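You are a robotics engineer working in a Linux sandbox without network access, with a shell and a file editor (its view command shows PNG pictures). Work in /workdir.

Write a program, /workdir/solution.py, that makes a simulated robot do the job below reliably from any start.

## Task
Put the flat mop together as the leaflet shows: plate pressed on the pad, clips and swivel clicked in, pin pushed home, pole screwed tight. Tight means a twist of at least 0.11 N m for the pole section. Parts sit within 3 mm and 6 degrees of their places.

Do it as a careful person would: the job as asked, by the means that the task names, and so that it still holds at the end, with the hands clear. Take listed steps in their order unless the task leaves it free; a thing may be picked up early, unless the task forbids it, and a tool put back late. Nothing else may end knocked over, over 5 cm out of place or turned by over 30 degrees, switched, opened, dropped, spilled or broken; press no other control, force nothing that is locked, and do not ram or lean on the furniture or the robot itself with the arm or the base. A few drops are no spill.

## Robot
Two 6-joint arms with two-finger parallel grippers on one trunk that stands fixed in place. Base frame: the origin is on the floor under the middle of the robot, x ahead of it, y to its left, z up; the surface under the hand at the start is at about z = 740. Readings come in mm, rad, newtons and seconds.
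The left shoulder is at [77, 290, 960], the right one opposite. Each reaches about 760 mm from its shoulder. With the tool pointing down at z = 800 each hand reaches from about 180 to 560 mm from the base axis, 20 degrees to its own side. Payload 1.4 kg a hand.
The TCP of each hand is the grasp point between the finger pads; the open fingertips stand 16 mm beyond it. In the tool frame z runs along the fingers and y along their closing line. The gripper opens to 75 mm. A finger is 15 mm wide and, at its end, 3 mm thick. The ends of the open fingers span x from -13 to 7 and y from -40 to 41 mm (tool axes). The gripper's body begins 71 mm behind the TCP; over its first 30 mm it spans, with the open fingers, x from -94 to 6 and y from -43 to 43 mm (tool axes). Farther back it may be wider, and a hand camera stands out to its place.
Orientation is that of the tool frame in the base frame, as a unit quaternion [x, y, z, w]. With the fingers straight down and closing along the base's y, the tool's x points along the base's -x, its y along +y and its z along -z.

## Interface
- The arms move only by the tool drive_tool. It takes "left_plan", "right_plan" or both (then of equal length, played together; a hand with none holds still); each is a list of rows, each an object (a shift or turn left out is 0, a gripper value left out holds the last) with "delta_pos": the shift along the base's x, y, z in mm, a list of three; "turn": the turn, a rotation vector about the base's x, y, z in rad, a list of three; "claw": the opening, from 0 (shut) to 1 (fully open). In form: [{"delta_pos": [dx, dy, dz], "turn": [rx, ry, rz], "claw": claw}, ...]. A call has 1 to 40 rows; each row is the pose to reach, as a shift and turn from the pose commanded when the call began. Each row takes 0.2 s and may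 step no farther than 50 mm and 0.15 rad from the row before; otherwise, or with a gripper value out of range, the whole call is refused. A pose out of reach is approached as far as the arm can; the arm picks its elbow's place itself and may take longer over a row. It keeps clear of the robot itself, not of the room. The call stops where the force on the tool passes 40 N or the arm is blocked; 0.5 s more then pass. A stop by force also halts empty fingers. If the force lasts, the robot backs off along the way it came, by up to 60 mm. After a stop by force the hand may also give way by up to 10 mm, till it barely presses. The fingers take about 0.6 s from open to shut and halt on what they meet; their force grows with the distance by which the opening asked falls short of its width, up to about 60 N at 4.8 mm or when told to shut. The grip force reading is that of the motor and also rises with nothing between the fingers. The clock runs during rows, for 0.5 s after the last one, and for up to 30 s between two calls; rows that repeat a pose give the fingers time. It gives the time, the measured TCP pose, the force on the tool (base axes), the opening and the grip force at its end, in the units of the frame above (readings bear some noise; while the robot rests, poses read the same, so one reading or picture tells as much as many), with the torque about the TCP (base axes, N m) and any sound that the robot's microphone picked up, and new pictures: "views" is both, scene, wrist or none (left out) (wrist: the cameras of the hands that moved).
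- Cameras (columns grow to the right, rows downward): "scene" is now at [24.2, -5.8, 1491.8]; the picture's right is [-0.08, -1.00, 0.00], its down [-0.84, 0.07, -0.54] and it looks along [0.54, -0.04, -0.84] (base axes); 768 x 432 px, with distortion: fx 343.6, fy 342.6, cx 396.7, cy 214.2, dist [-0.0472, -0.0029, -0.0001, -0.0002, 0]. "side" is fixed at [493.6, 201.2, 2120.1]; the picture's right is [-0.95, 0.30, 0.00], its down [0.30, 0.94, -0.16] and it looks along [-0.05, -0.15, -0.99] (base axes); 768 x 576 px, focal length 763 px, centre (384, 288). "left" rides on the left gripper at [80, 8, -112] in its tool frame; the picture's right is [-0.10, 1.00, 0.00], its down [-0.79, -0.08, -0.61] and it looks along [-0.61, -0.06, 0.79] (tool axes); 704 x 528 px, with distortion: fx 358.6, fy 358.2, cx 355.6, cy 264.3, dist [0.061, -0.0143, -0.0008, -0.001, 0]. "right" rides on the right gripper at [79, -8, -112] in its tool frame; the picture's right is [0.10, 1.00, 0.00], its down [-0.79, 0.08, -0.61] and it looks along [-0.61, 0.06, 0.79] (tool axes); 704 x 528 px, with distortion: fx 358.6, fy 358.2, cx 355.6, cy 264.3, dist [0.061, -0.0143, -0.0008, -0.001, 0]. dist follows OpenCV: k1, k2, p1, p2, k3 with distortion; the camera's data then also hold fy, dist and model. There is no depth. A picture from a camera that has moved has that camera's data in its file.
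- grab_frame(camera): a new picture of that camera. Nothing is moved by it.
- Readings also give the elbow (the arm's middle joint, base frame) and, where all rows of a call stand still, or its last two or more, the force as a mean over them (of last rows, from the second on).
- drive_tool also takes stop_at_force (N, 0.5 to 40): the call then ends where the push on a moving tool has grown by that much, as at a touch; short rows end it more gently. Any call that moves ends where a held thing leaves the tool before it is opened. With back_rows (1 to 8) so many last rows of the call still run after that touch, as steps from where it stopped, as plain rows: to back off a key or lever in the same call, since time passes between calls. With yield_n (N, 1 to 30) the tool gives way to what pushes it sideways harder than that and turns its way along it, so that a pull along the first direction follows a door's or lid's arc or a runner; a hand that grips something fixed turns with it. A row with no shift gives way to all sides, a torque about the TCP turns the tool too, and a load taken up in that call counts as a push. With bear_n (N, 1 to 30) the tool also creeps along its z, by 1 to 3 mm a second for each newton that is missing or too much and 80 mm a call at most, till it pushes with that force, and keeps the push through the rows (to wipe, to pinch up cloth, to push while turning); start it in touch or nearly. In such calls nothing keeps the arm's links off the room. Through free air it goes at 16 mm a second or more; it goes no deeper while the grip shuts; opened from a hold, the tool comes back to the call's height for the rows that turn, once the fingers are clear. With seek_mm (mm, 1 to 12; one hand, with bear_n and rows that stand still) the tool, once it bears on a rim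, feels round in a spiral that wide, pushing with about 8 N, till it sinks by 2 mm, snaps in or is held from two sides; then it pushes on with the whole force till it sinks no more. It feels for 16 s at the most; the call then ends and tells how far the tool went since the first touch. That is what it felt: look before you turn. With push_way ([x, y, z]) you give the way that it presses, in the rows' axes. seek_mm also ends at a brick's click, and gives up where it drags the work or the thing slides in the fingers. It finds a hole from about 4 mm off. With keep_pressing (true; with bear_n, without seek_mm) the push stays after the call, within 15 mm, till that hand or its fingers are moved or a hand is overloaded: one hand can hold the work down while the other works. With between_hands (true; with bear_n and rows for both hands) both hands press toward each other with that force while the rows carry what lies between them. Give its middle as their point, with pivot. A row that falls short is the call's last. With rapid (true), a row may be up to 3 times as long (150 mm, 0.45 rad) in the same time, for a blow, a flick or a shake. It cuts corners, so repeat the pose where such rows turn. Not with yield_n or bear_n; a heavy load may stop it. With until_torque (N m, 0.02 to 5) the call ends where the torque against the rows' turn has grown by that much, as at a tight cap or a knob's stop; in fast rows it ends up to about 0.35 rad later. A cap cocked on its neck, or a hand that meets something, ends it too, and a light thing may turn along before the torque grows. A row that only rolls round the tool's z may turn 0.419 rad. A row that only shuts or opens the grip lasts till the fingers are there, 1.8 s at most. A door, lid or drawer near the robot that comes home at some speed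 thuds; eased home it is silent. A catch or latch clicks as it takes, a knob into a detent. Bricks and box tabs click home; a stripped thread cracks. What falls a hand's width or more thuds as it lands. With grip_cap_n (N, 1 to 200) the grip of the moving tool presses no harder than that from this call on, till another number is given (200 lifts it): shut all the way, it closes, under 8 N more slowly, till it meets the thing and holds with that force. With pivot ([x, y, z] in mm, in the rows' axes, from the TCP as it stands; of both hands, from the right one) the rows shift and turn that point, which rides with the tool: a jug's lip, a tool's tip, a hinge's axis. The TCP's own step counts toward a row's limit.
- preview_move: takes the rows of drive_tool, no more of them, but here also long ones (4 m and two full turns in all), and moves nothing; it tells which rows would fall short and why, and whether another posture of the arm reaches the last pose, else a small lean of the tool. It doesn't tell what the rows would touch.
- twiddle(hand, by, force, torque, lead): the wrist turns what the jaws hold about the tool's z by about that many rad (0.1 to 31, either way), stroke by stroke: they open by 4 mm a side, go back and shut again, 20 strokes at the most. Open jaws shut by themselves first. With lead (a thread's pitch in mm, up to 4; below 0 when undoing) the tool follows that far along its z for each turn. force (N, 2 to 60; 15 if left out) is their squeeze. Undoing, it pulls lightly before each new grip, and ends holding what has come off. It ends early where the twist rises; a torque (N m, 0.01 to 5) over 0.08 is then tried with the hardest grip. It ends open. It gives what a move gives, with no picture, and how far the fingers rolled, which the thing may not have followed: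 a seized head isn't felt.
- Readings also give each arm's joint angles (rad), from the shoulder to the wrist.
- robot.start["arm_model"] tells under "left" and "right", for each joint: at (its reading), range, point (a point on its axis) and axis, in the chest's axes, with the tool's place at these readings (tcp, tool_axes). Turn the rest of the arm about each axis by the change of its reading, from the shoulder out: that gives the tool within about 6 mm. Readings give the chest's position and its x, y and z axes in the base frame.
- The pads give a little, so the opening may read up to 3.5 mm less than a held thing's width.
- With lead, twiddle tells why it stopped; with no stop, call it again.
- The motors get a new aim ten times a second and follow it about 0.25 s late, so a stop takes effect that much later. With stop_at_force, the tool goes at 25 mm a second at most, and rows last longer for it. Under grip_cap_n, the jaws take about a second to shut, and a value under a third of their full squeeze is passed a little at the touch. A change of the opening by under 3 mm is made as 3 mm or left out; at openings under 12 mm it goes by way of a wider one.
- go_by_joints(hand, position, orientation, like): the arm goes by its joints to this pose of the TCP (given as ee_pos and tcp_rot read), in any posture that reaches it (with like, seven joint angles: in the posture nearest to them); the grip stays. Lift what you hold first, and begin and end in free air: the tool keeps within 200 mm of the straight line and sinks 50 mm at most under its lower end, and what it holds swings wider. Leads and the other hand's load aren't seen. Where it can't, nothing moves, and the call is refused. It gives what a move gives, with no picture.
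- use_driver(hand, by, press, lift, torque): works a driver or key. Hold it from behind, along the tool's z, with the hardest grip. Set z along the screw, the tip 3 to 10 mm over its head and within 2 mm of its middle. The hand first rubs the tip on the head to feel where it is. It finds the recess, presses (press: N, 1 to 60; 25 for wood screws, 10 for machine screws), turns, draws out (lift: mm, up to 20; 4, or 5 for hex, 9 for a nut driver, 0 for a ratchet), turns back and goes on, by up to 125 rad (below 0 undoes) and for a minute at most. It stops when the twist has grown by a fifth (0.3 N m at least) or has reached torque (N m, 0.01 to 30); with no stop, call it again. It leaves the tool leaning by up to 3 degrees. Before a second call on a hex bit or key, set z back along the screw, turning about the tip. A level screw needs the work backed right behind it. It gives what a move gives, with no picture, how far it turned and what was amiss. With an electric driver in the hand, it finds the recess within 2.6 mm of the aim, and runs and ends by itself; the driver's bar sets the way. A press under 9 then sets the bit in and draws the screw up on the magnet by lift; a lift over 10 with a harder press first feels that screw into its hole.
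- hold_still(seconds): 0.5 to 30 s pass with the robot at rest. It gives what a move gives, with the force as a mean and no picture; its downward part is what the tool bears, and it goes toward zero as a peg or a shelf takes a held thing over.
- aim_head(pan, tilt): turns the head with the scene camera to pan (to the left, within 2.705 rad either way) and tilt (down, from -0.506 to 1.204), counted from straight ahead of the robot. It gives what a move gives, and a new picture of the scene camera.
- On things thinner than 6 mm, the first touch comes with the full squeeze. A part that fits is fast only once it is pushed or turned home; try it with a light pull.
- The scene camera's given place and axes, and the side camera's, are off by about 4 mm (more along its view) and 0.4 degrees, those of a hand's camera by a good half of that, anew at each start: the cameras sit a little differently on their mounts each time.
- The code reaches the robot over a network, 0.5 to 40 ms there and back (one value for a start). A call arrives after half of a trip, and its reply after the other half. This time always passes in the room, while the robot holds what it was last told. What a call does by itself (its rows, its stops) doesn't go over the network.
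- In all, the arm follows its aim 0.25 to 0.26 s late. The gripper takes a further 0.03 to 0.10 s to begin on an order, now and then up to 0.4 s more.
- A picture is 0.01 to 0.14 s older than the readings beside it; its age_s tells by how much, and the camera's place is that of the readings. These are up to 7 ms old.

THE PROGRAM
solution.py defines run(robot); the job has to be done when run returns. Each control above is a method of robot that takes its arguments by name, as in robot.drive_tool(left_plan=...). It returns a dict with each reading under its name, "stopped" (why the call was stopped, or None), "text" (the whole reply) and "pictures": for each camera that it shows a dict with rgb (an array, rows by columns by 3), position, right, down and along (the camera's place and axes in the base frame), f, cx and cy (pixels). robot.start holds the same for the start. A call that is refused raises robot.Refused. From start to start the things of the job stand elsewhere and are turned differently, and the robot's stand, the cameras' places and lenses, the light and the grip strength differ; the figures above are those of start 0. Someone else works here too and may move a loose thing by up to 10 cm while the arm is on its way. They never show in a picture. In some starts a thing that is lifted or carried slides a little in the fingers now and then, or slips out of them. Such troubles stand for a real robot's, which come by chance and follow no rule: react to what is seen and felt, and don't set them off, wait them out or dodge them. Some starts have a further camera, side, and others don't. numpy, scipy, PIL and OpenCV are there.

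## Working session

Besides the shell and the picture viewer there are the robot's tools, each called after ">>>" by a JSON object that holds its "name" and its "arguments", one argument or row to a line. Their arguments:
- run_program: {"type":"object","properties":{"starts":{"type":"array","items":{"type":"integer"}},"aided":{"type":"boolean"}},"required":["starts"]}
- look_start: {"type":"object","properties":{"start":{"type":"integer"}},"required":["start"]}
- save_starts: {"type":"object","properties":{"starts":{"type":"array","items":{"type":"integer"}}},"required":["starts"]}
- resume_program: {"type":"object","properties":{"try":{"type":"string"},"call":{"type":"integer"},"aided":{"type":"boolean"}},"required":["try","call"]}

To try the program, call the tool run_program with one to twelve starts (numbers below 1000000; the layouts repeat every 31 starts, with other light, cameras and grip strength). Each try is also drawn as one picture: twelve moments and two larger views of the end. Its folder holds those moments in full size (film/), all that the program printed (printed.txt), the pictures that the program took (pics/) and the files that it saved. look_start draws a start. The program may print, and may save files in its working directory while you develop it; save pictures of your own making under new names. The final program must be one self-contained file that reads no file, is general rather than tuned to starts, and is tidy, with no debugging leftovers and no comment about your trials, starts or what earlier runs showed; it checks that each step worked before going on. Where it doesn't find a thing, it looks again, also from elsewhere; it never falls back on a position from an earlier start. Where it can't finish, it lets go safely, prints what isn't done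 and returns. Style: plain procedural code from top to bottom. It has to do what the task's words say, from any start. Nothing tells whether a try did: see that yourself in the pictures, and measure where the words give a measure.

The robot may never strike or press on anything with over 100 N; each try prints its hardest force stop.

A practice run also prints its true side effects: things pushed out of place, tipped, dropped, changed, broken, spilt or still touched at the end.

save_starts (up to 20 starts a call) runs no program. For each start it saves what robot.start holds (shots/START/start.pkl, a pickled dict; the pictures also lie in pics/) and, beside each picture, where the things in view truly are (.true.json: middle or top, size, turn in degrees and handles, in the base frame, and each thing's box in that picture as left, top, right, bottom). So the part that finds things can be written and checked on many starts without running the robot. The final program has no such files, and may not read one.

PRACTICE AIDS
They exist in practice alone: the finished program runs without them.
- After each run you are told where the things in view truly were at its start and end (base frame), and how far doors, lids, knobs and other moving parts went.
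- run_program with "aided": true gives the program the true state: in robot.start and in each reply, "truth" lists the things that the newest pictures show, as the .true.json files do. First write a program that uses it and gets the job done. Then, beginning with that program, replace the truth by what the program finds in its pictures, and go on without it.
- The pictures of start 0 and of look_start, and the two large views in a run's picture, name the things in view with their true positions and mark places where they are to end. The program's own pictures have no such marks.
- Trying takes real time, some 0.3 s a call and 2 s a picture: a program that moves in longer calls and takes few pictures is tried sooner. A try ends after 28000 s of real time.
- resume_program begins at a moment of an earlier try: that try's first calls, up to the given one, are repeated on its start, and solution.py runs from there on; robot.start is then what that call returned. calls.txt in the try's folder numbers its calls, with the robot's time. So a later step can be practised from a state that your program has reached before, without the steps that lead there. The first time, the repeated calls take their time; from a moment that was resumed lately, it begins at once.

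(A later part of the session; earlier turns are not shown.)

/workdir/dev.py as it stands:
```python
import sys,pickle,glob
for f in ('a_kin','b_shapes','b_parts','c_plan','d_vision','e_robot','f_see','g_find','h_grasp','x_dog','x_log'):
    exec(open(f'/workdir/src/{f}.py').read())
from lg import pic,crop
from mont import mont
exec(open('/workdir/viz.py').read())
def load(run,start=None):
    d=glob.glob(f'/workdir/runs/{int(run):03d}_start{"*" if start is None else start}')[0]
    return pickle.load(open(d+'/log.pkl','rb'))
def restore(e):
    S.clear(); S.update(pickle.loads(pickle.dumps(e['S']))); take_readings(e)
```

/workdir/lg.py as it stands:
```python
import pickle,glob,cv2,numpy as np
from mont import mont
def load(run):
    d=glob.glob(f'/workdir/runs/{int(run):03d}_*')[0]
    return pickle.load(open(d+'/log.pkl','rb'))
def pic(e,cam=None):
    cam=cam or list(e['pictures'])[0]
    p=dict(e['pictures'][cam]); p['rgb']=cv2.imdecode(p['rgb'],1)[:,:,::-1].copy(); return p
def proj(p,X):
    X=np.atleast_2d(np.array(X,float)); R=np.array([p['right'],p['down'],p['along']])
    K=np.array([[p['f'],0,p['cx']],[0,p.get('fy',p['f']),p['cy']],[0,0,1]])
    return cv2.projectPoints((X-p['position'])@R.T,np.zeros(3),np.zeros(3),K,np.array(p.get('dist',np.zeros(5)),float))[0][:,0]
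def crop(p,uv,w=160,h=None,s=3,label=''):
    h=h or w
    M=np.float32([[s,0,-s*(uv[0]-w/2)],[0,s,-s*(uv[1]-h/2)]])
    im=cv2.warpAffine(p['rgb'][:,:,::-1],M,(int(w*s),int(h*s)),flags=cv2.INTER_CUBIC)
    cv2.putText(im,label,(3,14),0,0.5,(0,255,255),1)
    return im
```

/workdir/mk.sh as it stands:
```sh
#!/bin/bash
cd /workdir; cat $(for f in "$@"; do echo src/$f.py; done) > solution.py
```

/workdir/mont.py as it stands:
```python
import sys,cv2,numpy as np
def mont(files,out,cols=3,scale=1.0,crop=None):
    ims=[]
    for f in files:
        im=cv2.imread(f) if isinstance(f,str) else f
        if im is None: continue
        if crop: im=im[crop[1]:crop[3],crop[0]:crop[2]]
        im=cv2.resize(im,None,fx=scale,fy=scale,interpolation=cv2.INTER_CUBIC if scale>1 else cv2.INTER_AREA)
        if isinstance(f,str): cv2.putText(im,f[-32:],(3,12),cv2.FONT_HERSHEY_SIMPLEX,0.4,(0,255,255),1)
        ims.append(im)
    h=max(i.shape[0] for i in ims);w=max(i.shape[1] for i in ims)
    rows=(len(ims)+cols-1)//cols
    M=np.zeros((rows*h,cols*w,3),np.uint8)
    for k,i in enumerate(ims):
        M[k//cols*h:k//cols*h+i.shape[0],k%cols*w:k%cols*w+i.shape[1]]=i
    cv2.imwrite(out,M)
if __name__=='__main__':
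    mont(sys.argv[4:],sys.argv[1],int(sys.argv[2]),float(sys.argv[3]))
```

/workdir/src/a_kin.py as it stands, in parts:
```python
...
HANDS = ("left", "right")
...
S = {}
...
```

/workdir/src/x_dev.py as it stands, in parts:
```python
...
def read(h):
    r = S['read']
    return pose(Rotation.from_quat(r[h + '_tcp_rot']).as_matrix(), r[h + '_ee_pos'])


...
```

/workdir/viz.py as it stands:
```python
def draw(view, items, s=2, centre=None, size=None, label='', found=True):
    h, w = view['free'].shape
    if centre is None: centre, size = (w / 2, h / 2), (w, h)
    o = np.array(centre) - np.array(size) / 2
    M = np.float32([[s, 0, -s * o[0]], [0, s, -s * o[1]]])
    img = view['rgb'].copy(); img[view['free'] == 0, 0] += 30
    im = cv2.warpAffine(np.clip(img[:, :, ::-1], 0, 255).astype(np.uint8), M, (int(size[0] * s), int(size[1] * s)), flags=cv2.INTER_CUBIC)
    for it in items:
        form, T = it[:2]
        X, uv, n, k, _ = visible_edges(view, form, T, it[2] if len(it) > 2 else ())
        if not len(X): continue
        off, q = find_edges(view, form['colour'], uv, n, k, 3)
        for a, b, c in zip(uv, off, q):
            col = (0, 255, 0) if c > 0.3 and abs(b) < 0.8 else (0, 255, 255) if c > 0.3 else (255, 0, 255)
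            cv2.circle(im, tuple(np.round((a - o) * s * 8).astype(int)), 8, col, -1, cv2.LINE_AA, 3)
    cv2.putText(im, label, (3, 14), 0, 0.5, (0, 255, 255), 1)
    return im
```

```bash
cd /workdir; cat > t10.py <<'EOF'
exec(open('dev.py').read())
L=load(10); d=np.degrees
for h in HANDS:
    C=[];Q=[]
    for i in range(1,121,3):
        qs=[]
        for k in range(3): restore(L[i+k]); qs.append(S['q'][h])
        C.append(S['cmd'][h]); Q.append(qs)
    C,Q=d(np.array(C)),d(np.array(Q)); lag=C[:,None]-Q
    print(h,'late motion rms 0-1',np.sqrt(((Q[:20,1]-Q[:20,0])**2).mean(0)),np.sqrt(((Q[20:,1]-Q[20:,0])**2).mean(0)),'1-2',np.sqrt(((Q[:,2]-Q[:,1])**2).mean(0)))
    if h=='right':
      for j in (0,1,3):
        print('joint',j)
        print(' | '.join(f'{C[k,j]-C[k-1,j]:+.2f} {Q[k,2,j]-Q[k-1,2,j]:+.2f} [{lag[k,0,j]:+.2f} {lag[k,1,j]:+.2f} {lag[k,2,j]:+.2f}]'+('\n' if k%4==0 else '') for k in range(1,40)))
EOF
python3 t10.py
```

```text
left late motion rms 0-1 [0.03 0.03 0.06 0.04 0.05 0.02] [0.06 0.03 0.03 0.03 0.03 0.04] 1-2 [0.01 0.02 0.02 0.01 0.01 0.01]
right late motion rms 0-1 [0.04 0.06 0.04 0.05 0.03 0.05] [0.01 0.01 0.03 0.04 0.04 0.02] 1-2 [0.01 0.02 0.03 0.02 0.02 0.02]
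joint 0
-1.13 -1.15 [-0.33 -0.22 -0.22] | -0.35 -0.41 [-0.16 -0.17 -0.16] | +1.15 +0.72 [+0.26 +0.26 +0.28] | +1.41 +1.59 [+0.10 +0.10 +0.10]
 | +1.13 +1.23 [+0.01 -0.01 +0.00] | -1.08 -0.69 [-0.41 -0.39 -0.39] | -0.10 -0.22 [-0.24 -0.27 -0.27] | +0.85 +0.40 [+0.19 +0.19 +0.19]
 | -0.22 -0.02 [-0.01 -0.02 -0.01] | -0.37 -0.28 [-0.10 -0.10 -0.10] | +0.98 +0.69 [+0.29 +0.19 +0.19] | -0.28 -0.06 [-0.04 -0.02 -0.02]
 | -0.58 -0.42 [-0.21 -0.18 -0.18] | -0.89 -0.74 [-0.34 -0.34 -0.34] | -0.78 -0.76 [-0.38 -0.38 -0.36] | +0.92 +0.61 [-0.02 -0.05 -0.05]
 | +0.44 +0.39 [+0.00 +0.00 +0.00] | +0.46 +0.52 [-0.05 -0.05 -0.05] | -0.17 -0.25 [+0.02 +0.02 +0.03] | -0.90 -0.97 [+0.08 +0.09 +0.09]
 | +1.00 +0.97 [+0.13 +0.13 +0.13] | +0.97 +0.73 [+0.40 +0.38 +0.38] | -0.26 -0.03 [+0.15 +0.15 +0.15] | -0.27 -0.24 [+0.15 +0.12 +0.12]
 | +0.71 +0.78 [+0.06 +0.06 +0.05] | -1.07 -0.59 [-0.42 -0.43 -0.43] | +0.17 -0.00 [-0.25 -0.25 -0.25] | -0.38 -0.35 [-0.29 -0.28 -0.28]
 | -0.57 -0.59 [-0.27 -0.27 -0.27] | +0.73 +0.16 [+0.32 +0.30 +0.30] | +0.67 +0.84 [+0.13 +0.12 +0.12] | -0.77 -0.39 [-0.25 -0.25 -0.25]
 | -0.15 -0.21 [-0.23 -0.20 -0.19] | -1.41 -1.57 [-0.01 -0.03 -0.03] | -0.69 -0.70 [-0.04 -0.03 -0.03] | -0.33 -0.19 [-0.16 -0.16 -0.16]
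 | +0.24 -0.07 [+0.14 +0.15 +0.14] | +0.20 +0.22 [+0.11 +0.11 +0.13] | -0.18 -0.08 [+0.03 +0.03 +0.03]
joint 1
-0.04 -0.02 [+0.43 +0.44 +0.43] | -1.39 -0.19 [-0.76 -0.76 -0.76] | -1.04 -1.67 [-0.18 -0.18 -0.13] | -0.41 +0.08 [-0.61 -0.61 -0.63]
 | +1.03 +0.09 [+0.31 +0.36 +0.32] | -0.12 +0.00 [+0.21 +0.21 +0.20] | +0.03 -0.02 [+0.22 +0.26 +0.25] | +0.18 +0.29 [+0.14 +0.14 +0.13]
 | -0.70 -0.03 [-0.51 -0.53 -0.53] | +0.74 -0.04 [+0.26 +0.24 +0.24] | +0.46 +0.38 [+0.30 +0.33 +0.32] | +0.21 +0.28 [+0.26 +0.25 +0.24]
 | -1.10 -0.38 [-0.58 -0.49 -0.49] | +0.93 +0.02 [+0.43 +0.43 +0.43] | +0.07 +0.02 [+0.52 +0.52 +0.48] | -0.03 +0.04 [+0.42 +0.41 +0.41]
 | -0.09 +0.03 [+0.28 +0.28 +0.28] | +0.08 +0.02 [+0.35 +0.35 +0.34] | +0.07 -0.05 [+0.45 +0.45 +0.46] | +0.22 +0.19 [+0.48 +0.49 +0.48]
 | +0.63 +0.51 [+0.61 +0.61 +0.60] | +0.97 +0.86 [+0.74 +0.72 +0.71] | -0.22 +0.03 [+0.46 +0.46 +0.46] | -0.78 -0.06 [-0.27 -0.27 -0.25]
 | +1.03 +0.14 [+0.63 +0.63 +0.64] | -0.23 +0.43 [+0.02 -0.02 -0.02] | +0.64 +0.15 [+0.47 +0.47 +0.47] | -0.86 -0.02 [-0.38 -0.37 -0.37]
 | -0.63 -0.45 [-0.55 -0.55 -0.55] | -0.50 -0.40 [-0.67 -0.64 -0.65] | +0.01 -0.16 [-0.48 -0.47 -0.47] | +0.01 -0.07 [-0.37 -0.37 -0.39]
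 | -1.09 -0.75 [-0.71 -0.73 -0.73] | +0.17 -0.07 [-0.47 -0.50 -0.49] | +0.53 +0.00 [+0.05 +0.05 +0.04] | -0.01 +0.02 [+0.01 +0.01 +0.01]
 | +0.43 +0.27 [+0.18 +0.17 +0.16] | +0.00 -0.06 [+0.26 +0.26 +0.22] | +0.05 +0.04 [+0.23 +0.23 +0.24]
joint 3
-1.12 -0.81 [-0.46 -0.42 -0.42] | +0.19 -0.09 [-0.16 -0.15 -0.15] | -0.71 -0.94 [+0.02 +0.03 +0.08] | -0.84 -0.34 [-0.45 -0.41 -0.42]
 | +1.07 +0.40 [+0.27 +0.29 +0.24] | +1.12 +0.90 [+0.48 +0.48 +0.46] | +1.12 +1.33 [+0.21 +0.26 +0.25] | -0.66 -0.07 [-0.26 -0.33 -0.33]
 | -0.01 -0.21 [-0.12 -0.12 -0.12] | -0.00 -0.05 [-0.06 -0.06 -0.07] | -0.00 +0.00 [-0.15 -0.07 -0.08] | -0.01 +0.20 [-0.33 -0.28 -0.28]
 | -1.18 -1.26 [-0.32 -0.20 -0.20] | +1.25 +0.75 [+0.29 +0.29 +0.29] | -0.01 +0.25 [+0.07 +0.07 +0.03] | -0.57 -0.46 [-0.07 -0.07 -0.07]
 | +0.62 +0.40 [+0.14 +0.14 +0.14] | +1.07 +1.13 [+0.07 +0.08 +0.08] | -0.77 -0.73 [+0.03 +0.03 +0.03] | +1.05 +0.99 [+0.10 +0.10 +0.10]
 | -0.26 -0.24 [+0.08 +0.08 +0.08] | +0.28 +0.31 [+0.08 +0.03 +0.05] | -0.11 -0.08 [+0.00 +0.01 +0.01] | -0.49 -0.19 [-0.32 -0.29 -0.29]
 | +0.10 -0.13 [-0.07 -0.07 -0.05] | -0.11 -0.12 [+0.05 -0.04 -0.04] | -1.01 -1.01 [-0.06 -0.06 -0.05] | +0.02 +0.08 [-0.10 -0.10 -0.10]
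 | -0.45 -0.44 [-0.11 -0.11 -0.11] | -0.93 -0.77 [-0.29 -0.25 -0.27] | +0.60 +0.38 [-0.06 -0.05 -0.05] | +1.33 +0.90 [+0.39 +0.39 +0.38]
 | +1.11 +1.40 [+0.18 +0.09 +0.09] | +0.44 +0.33 [+0.24 +0.20 +0.20] | -1.10 -0.36 [-0.52 -0.52 -0.54] | +0.34 -0.11 [-0.08 -0.08 -0.08]
 | +1.00 +1.19 [-0.25 -0.25 -0.26] | -0.33 -0.63 [+0.06 +0.06 +0.03] | +0.46 +0.47 [+0.01 +0.01 +0.02]
```

```bash
cd /workdir; ls; wc -l *.py; cat b.sh; cat a_kin.py
```

```text
__pycache__
b.sh
c1.py
c2.py
cal_0.pkl
cal_12.pkl
cal_5.pkl
cal_7.pkl
chk.py
dev.py
g1.pkl
g1.py
g2.pkl
g2.py
g3.py
g4.pkl
g4.py
g5.py
geo.py
k1.py
k2.py
k3.py
k4.py
lg.py
mk.sh
mock.py
mont.py
pics
runs
shots
solution.py
src
start0
t1.py
t10.py
t2.py
t3.py
t4.py
t5.py
t6.py
t7.py
t8.py
t9.py
tab.py
v
viz.py
    30 c1.py
    31 c2.py
    21 chk.py
    11 dev.py
    38 g1.py
    13 g2.py
    21 g3.py
    38 g4.py
    44 g5.py
    30 geo.py
    30 k1.py
    13 k2.py
    19 k3.py
    10 k4.py
    18 lg.py
    25 mock.py
    18 mont.py
  1797 solution.py
    10 t1.py
    14 t10.py
    25 t2.py
    22 t3.py
     6 t4.py
    17 t5.py
    20 t6.py
    11 t7.py
    17 t8.py
     8 t9.py
    16 tab.py
    17 viz.py
  2390 total
#!/bin/bash
cd /workdir; ./mk.sh a_kin b_shapes b_parts c_plan d_vision e_robot f_see g_find h_grasp i_handle j_steps x_dog x_log "$@"; python3 -m py_compile solution.py && python3 -m pyflakes solution.py 2>/dev/null | headcat: a_kin.py: No such file or directory
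```

```bash
cd /workdir; cat b_shapes.py b_parts.py c_plan.py
```

```text
cat: b_shapes.py: No such file or directory
cat: b_parts.py: No such file or directory
cat: c_plan.py: No such file or directory
```

```bash
cd /workdir; cat d_vision.py e_robot.py
```

```text
cat: d_vision.py: No such file or directory
cat: e_robot.py: No such file or directory
```

```bash
cd /workdir; cat mk.sh; wc -l src/*; cat src/a_kin.py src/b_shapes.py src/b_parts.py
```

```text
#!/bin/bash
cd /workdir; cat $(for f in "$@"; do echo src/$f.py; done) > solution.py
   194 src/a_kin.py
    93 src/b_parts.py
    86 src/b_shapes.py
   178 src/c_plan.py
     0 src/cut.sh
   178 src/d_vision.py
    40 src/e1.py
    43 src/e2.py
    32 src/e3.py
    35 src/e4.py
    14 src/e5.py
    17 src/e6.py
   209 src/e_robot.py
   205 src/f_see.py
   194 src/g_find.py
   138 src/h_grasp.py
   125 src/i_handle.py
    92 src/j_steps.py
   140 src/old_kin.py
    99 src/x_dev.py
    21 src/x_dog.py
    67 src/x_log.py
  2200 total
import math
import time

import cv2
import numpy as np
from scipy.linalg import block_diag
from scipy.spatial import ConvexHull
from scipy.spatial.transform import Rotation

UP = np.array([0.0, 0.0, 1.0])
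EX = np.array([1.0, 0.0, 0.0])
EY = np.array([0.0, 1.0, 0.0])
HANDS = ("left", "right")
SIDE = {"left": 1.0, "right": -1.0}
OTHER = {"left": "right", "right": "left"}
TABLE = 740.0
S = {}


class Trouble(Exception):
    """A step went wrong; it may be tried again after a fresh look."""


# ---------------------------------------------------------------- geometry


def unit(v):
    return np.asarray(v, float) / np.linalg.norm(v)


def rot(v):
    return cv2.Rodrigues(np.asarray(v, float))[0]


def rotvec(R):
    return Rotation.from_matrix(R[:3, :3]).as_rotvec()


def spin(axis, angle):
    """Rotation matrices about the x, y or z axis (0, 1, 2) for one angle or an array of them."""
    angle = np.asarray(angle, float)
    i, j = (axis + 1) % 3, (axis + 2) % 3
    R = np.zeros(angle.shape + (3, 3))
    R[..., axis, axis] = 1
    R[..., i, i] = R[..., j, j] = np.cos(angle)
    R[..., j, i] = np.sin(angle)
    R[..., i, j] = -R[..., j, i]
    return R


def pose(R=None, p=None):
    R, p = np.eye(3) if R is None else np.asarray(R), np.zeros(3) if p is None else np.asarray(p)
    T = np.zeros(np.broadcast_shapes(R.shape[:-2], p.shape[:-1]) + (4, 4))
    T[..., :3, :3], T[..., :3, 3], T[..., 3, 3] = R, p, 1
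    return T


def inv(T):
    R = np.swapaxes(T[..., :3, :3], -1, -2)
    return pose(R, -(R @ T[..., :3, 3:])[..., 0])


def apply(T, points):
    return np.asarray(points, float) @ T[:3, :3].T + T[:3, 3]


def shifted(T, d):
    return pose(T[..., :3, :3], T[..., :3, 3] + d)


def turned(T, v, about):
    R = rot(v)
    return pose(R @ T[:3, :3], about + R @ (T[:3, 3] - about))


def twist(T, T0):
    return np.r_[T[:3, 3] - T0[:3, 3], rotvec(T[:3, :3] @ T0[:3, :3].T)]


def nudged(T, d):
    return pose(rot(d[3:]) @ T[:3, :3], T[:3, 3] + d[:3])


def heading(T):
    return math.atan2(T[1, 0], T[0, 0])


def level(T, z):
    return pose(spin(2, heading(T)), (T[0, 3], T[1, 3], z))


def wrap(a, period=2 * math.pi):
    return (a + period / 2) % period - period / 2


def tilt_of(T):
    return math.acos(min(1.0, max(-1.0, T[2, 2])))


def skew(v):
    return np.array([[0, -v[2], v[1]], [v[2], 0, -v[0]], [-v[1], v[0], 0]])


def frame(z, y):
    z = unit(z)
    x = unit(np.cross(y, z))
    return np.column_stack([x, np.cross(z, x), z])


# ---------------------------------------------------------------- arm kinematics
# An arm's calibration: base shift (0-2, mm), base lean (3-4), joint offsets (5-10), and the sag of the
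# shoulder, elbow and wrist (11-13).

SHOULDER_OUT, UPPER_ARM, WRIST_DROP = 20.0, 264.0, 74.0
FOREARM, FOREARM_ANGLE = math.hypot(245, 60), math.atan2(60, 245)
WRIST_TO_TCP = np.array([44.0, 0.0, 166.3])
TOOL_DOWN = np.diag([-1.0, 1.0, -1.0])
Q_LOW = np.array([-1.9, -1.2, 0.25, -1.536, 0.3, -2.059])
Q_HIGH = np.array([1.75, 1.9, 2.85, 1.536, 2.84, 2.059])
STIFFNESS = np.array([80.0, 80.0, 80.0, 10.0, 10.0, 10.0])
FRICTION = np.radians([0.2, 0.55, 0.4, 0.27, 0.35, 0.35])


def arm_base(hand):
    return np.array([60.0, 300.0 * SIDE[hand], 960.0])


def chain(hand, q):
    """Shoulder, elbow, pitch joint and wrist centre of the nominal arm, and its tool pose."""
    s = SIDE[hand]
    R = spin(2, -s * q[..., 0])
    shoulder = arm_base(hand) + R[..., 0] * SHOULDER_OUT
    R = R @ spin(1, q[..., 1])
    elbow = shoulder + R[..., 2] * UPPER_ARM
    R = R @ spin(1, q[..., 2] - math.pi / 2)
    pitch = elbow + R @ (245.0, 0.0, 60.0)
    R = R @ spin(1, q[..., 3] - math.pi / 2)
    wrist = pitch - R[..., 2] * WRIST_DROP
    R = R @ spin(0, s * (q[..., 4] - math.pi / 2)) @ spin(2, s * q[..., 5]) @ TOOL_DOWN
    return shoulder, elbow, pitch, wrist, pose(R, wrist + R @ WRIST_TO_TCP)


def nominal_joints(hand, T):
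    """The elbow-up joint angles of the nominal arm for tool poses, and whether it is long enough."""
    s = SIDE[hand]
    w = T[..., :3, 3] - T[..., :3, :3] @ WRIST_TO_TCP - arm_base(hand)
    azimuth = np.arctan2(w[..., 1], w[..., 0])
    M = spin(2, -azimuth) @ T[..., :3, :3] @ TOOL_DOWN
    pitch = np.arctan2(M[..., 0, 2], M[..., 2, 2])
    r = np.hypot(w[..., 0], w[..., 1]) - SHOULDER_OUT + WRIST_DROP * np.sin(pitch)
    h = w[..., 2] + WRIST_DROP * np.cos(pitch)
    d = np.clip(np.hypot(r, h), 60, UPPER_ARM + FOREARM - 0.01)
    q1 = np.arctan2(r, h) - np.arccos((d * d + UPPER_ARM ** 2 - FOREARM ** 2) / (2 * d * UPPER_ARM))
    q2 = np.arccos((d * d - UPPER_ARM ** 2 - FOREARM ** 2) / (2 * FOREARM * UPPER_ARM)) + FOREARM_ANGLE
    q = np.stack([-s * azimuth, q1, q2, wrap(pitch - q1 - q2 + math.pi),
                  math.pi / 2 - s * np.arcsin(np.clip(M[..., 1, 2], -1, 1)), s * np.arctan2(M[..., 1, 0], M[..., 1, 1])], -1)
    return q, (d > 61) & (d < UPPER_ARM + FOREARM - 5)


def joint_error(q, c):
    """How far the links truly stand from the motors' readings: offsets and sag under their own weight."""
    pitch, side = q[..., 1] + q[..., 2] + q[..., 3] - math.pi, q[..., 4] - math.pi / 2
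    wrist = -np.sin(pitch) * (1 + 0.5 * np.cos(side))
    elbow = 4.6 * np.sin(q[..., 1] + q[..., 2] - FOREARM_ANGLE) + wrist
    zero = np.zeros_like(pitch)
    return c[5:11] + np.stack([zero, c[11] * (elbow + 8.2 * np.sin(q[..., 1]) - 8.5), c[12] * (elbow - 4.5), c[13] * wrist,
                               -0.5 * c[13] * np.sin(side) * np.cos(pitch), zero], -1)


def base_error(hand, c):
    return shifted(turned(np.eye(4), (c[3], c[4], 0), arm_base(hand)), c[:3])


def calibration(hand, x=None):
    return (S["x"] if x is None else x)[14 * HANDS.index(hand):][:14]


def tool_at(hand, q, x=None):
    """Where the tool truly is at these joint readings."""
    c = calibration(hand, x)
    return base_error(hand, c) @ chain(hand, q + joint_error(q, c))[4]


def joints_for(hand, T, margin=0.04):
    """The joint readings at which the tool truly has these poses, and whether the arm can take them."""
    c = calibration(hand)
    true, ok = nominal_joints(hand, inv(base_error(hand, c)) @ T)
    q = true - joint_error(true - joint_error(true, c), c)
    return q, ok & (q > Q_LOW + margin).all(-1) & (q < Q_HIGH - margin).all(-1) & (q[..., 2] > 0.45)


def jacobian(hand, q):
    T = tool_at(hand, q)
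    return np.array([twist(U, T) for U in tool_at(hand, q + 1e-5 * np.eye(6))]).T / 1e-5


# ---------------------------------------------------------------- shapes
# A shape is a set of convex solids and of edge samples. An edge sample has a core point, a tangent,
# a rounding radius, the normals of its two faces and a kind.

OUTLINE, BARREL, RIM = 0, 1, 2


def hull(points):
    h = ConvexHull(np.asarray(points, float))
    return {"points": h.points[h.vertices], "planes": np.unique(h.equations.round(4), axis=0)}


def block(low, high):
    return hull([(x, y, z) for x in (low[0], high[0]) for y in (low[1], high[1]) for z in (low[2], high[2])])


def samples(a, b, gap):
    a, b = np.asarray(a, float), np.asarray(b, float)
    n = max(1, round(np.linalg.norm(b - a) / gap))
    return a + (b - a) * (0.5 + np.arange(n)[:, None]) / n


def edge(a, b, n1, n2, radius, kind, gap):
    t = unit(np.subtract(b, a))
    return [np.r_[p, t, n1, n2, radius, kind] for p in samples(a, b, gap)]


def box(low, high, bevel=0.0, corner=0.0, gap=2.0):
    """A box with rounded edges; `corner` leaves the rounded upright corners of a slab out."""
    low, high, E = np.array(low, float), np.array(high, float), np.eye(3)
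    edges = []
    for k in range(2 if corner else 3):
        i, j = (k + 1) % 3, (k + 2) % 3
        for si in (-1, 1):
            for sj in (-1, 1):
                a, b = low + max(bevel, corner) + 0.5, high - max(bevel, corner) - 0.5
                a[i] = b[i] = high[i] - bevel if si > 0 else low[i] + bevel
                a[j] = b[j] = high[j] - bevel if sj > 0 else low[j] + bevel
                edges += edge(a, b, si * E[i], sj * E[j], bevel, OUTLINE, gap)
    return edges, [block(low + 0.3 * bevel, high - 0.3 * bevel)]


def rim(centre, half_x, half_y, inward, gap=2.0):
    """The edges of a level rectangle where a bright top face ends and something darker begins."""
    edges = []
    for n, t, d, w in ((EX, EY, half_x, half_y), (EY, EX, half_y, half_x)):
        for s in (-1, 1):
            c = np.asarray(centre, float) + s * d * n
            edges += edge(c - (w - 1.2) * t, c + (w - 1.2) * t, UP, -s * n if inward else s * n, 0, RIM, gap)
    return edges, []


def ring(centre, axis, radius, kind, count, bevel=0.0):
    F = frame(axis, (0.6, 0.64, 0.48))
    edges = []
    for a in np.arange(count) * 2 * math.pi / count:
        out = F @ (math.cos(a), math.sin(a), 0)
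        p = np.asarray(centre, float) + (radius - bevel) * out - bevel * F[:, 2]
        edges.append(np.r_[p, np.cross(F[:, 2], out), F[:, 2], -out if kind == RIM else out, bevel, kind])
    return edges, []


def cylinder(a, b, radius, ends=(1, 1), bevel=0.5, gap=2.0):
    a, b = np.array(a, float), np.array(b, float)
    t = unit(b - a)
    edges = [e for s in (1, -1) for e in edge((a + t, b - t)[::s][0], (a + t, b - t)[::s][1], t, t, radius, BARREL, gap)]
    for c, n, wanted in ((a, -t, ends[0]), (b, t, ends[1])):
        if wanted:
            edges += ring(c, n, radius, OUTLINE, 32, bevel)[0]
    F = frame(t, (0.6, 0.64, 0.48))
    round_ = [F @ (math.cos(k * math.pi / 8), math.sin(k * math.pi / 8), 0) * radius for k in range(16)]
    return edges, [hull([c + o for c in (a, b) for o in round_])]


def cone(low, high, r0, r1):
    turns = np.arange(16) * math.pi / 8
    return [], [hull([(r * math.cos(a), r * math.sin(a), z) for r, z in ((r0, low), (r1, high)) for a in turns])]


def shape(colour, *pieces, bare=()):
    """`bare` solids belong to the thing but don't have its colour."""
    E, painted = np.array([e for p in pieces for e in p[0]]), [s for p in pieces for s in p[1]]
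    return {"colour": colour, "painted": painted, "solids": painted + list(bare), "core": E[:, :3], "tangent": E[:, 3:6],
            "n1": E[:, 6:9], "n2": E[:, 9:12], "radius": E[:, 12], "kind": E[:, 13]}


# The parts (mm). Upright parts have their origin in the middle of their foot; the pin has it where its
# shaft, which points along y, leaves the head.
PAD_TOP, PLATE_TOP, BOSS_TOP, SLOT_AT, HOLE_AT = 9.0, 11.0, 24.0, 135.0, 39.0
FORMS = {
    "pad": shape("white", box((-175, -57.5, 0), (175, 57.5, PAD_TOP), gap=8)),
    "plate": shape("teal", box((-165, -47.5, 0), (165, 47.5, PLATE_TOP), 0.5, 8, gap=4),
                   ([], [block((-24.3, -20.3, PLATE_TOP), (24.3, 20.3, BOSS_TOP))]),
                   rim((SLOT_AT, 0, PLATE_TOP), 7.5, 22.4, True), rim((-SLOT_AT, 0, PLATE_TOP), 7.5, 22.4, True),
                   rim((0, 0, BOSS_TOP), 17.4, 13.4, True), rim((0, 0, BOSS_TOP), 24.3, 20.3, False)),
    "clip": shape("grey", box((-13, -31, 7.7), (13, 31, 22), 3), ([], [block((-7, -22, 0), (7, 22, 8))])),
    "fork": shape("grey", box((-17, -13, 0), (17, 13, 24), 1.5), box((-17, 6.5, 24), (17, 13, 51), 1),
                  box((-17, -13, 24), (17, -6.5, 51), 1), ring((0, 13, HOLE_AT), EY, 4.3, RIM, 16),
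                  ring((0, -13, HOLE_AT), -EY, 4.3, RIM, 16)),
    "socket": shape("teal", box((-13, -6, 0), (13, 6, 28), 0.5), cone(28, 40, 7, 14.5), ring((0, 0, 84), UP, 9.2, RIM, 24),
                    cylinder((0, 0, 40), (0, 0, 84), 14.5, (0, 1), 0.8), ring((0, 6, 14), EY, 4.2, RIM, 16),
                    ring((0, -6, 14), -EY, 4.2, RIM, 16)),
    "pin": shape("red", box((-8, -21, -8), (8, 0, 8), 2), cylinder((0, 0, 0), (0, 32, 0), 4, (0, 1), 2)),
    "pole": shape("teal", cylinder((0, 0, 226), (0, 0, 266), 14), cylinder((0, 0, 20), (0, 0, 45), 12, (0, 0)),
                  bare=cylinder((0, 0, 0), (0, 0, 226), 11)[1]),
    "holder": shape("wood", box((-75, -40, 0), (75, 40, 36), 1, gap=5)),
    "leaflet": shape("paper", (edge((-205, -92, 0), (205, -92, 0), -EY, -UP, 0, OUTLINE, 10),
                               [hull([(x, y, z) for x in (-210, 210) for y, z in ((-92, 0), (-85, 0), (60, 262), (64, 258))])]),
                     bare=[hull([(x, y, z) for x in (-205, 205) for y, z in ((-85, 0), (97, 0), (64, 258))])]),
}

# The ways in which each thing can rest, as turns from upright, the likeliest first.
QUARTER = math.pi / 2
RESTS = {"clip": [np.eye(3), spin(1, 1.03), spin(1, QUARTER), spin(1, math.pi)], "socket": [np.eye(3), spin(0, QUARTER), spin(1, QUARTER)],
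         "fork": [spin(0, QUARTER), np.eye(3), spin(1, QUARTER), spin(0, math.pi)], "pole": [np.eye(3), spin(0, QUARTER)]}


def kind_of(name):
    return name.rstrip("12")


def form_of(name):
    return FORMS[kind_of(name)]


def corners_of(name):
    return np.vstack([s["points"] for s in form_of(name)["solids"]])


def middle_of(name):
    corners = corners_of(name)
    return (corners.min(0) + corners.max(0)) / 2


def twins(name, T):
    """The poses in which a thing looks just as it does in this one."""
    turns = spin(1, np.arange(4) * QUARTER) if name == "pin" else spin(2, np.arange(0, 2 * math.pi, math.pi / (18 if name == "pole" else 1)))
    return T @ pose(turns)


def nearest_twin(name, T, like):
    return max(twins(name, T), key=lambda U: np.trace(U[:3, :3].T @ like[:3, :3]))


def foot_of(name, R):
    """How far a thing turned like this reaches below its origin."""
    form = form_of(name)
    outline = form["kind"] == OUTLINE
    return max(-(corners_of(name) @ R[2]).min(), (form["radius"] - form["core"] @ R[2])[outline].max())


def finger_edges(hand):
    """The outline of the open fingers as the hand's own camera sees it, in the tool frame."""
    edges, to_camera, s0 = [], unit((1, 0, -1)), -SIDE[hand]
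    lines = [((6.15, s0 * -23.5, -63.8), (6.15, s0 * -8.5, -63.8), UP, 14), ((6.15, s0 * -2, -66), (6.15, s0 * -2, -72), s0 * EY, 6)]
    for s in (-1, 1):
        tip, neck, root = (6.54, s * 40.24, 14.66), (6.54, s * 44.98, -12.14), (6.54, s * 58.43, -44.43)
        a, b, c, d = ((x, s * 37.5, z) for x, z in ((6.54, 14.66), (-4.48, 14.66), (-16.63, 1.3), (-36.91, -30)))
        lines += [(tip, neck, s * EY, 12), (neck, root, s * EY, 20), (a, b, -s * EY, 5), (b, c, -s * EY, 10),
                  (c, d, -s * EY, 14), ((6.54, s * 38, 14.66), (6.54, s * 39.74, 14.66), UP, 3)]
    for a, b, out, count in lines:
        a, b = np.array(a), np.array(b)
        edges += [np.r_[a + (b - a) * k, unit(b - a), to_camera, out, 0, RIM] for k in np.linspace(0.12, 0.88, count)]
    return shape("dark", (edges, []))


def gripper_pieces(hand, opening):
    """The corners of the convex pieces of a gripper, in the tool frame."""
    sections = ((15, -4.6, 2.8), (1.3, -16.7, 5.2), (-12, -25.5, 7.5), (-47, -48, 22.5), (-57, -55, 25), (-72, -64, 25))
    pieces, h, s0 = [], opening / 2, -SIDE[hand]
    for s in (-1, 1):
        for part in (sections[:3], sections[2:]):
            pieces.append([(x, s * (h + y), z) for z, far, thick in part for x in (6.6, far) for y in (0, thick)])
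    for xs, ys, zs in (((-12, 6.3), (-s0 * (h + 25), s0 * (36 - h)), (-76, -63.5)), ((-94, -10), (-47, 47), (-101, -64)),
                       ((-20, 3), (-47, 47), (-101, -75))):
        pieces.append([(x, y, z) for x in xs for y in ys for z in zs])
    return [np.array(p, float) for p in pieces]
```

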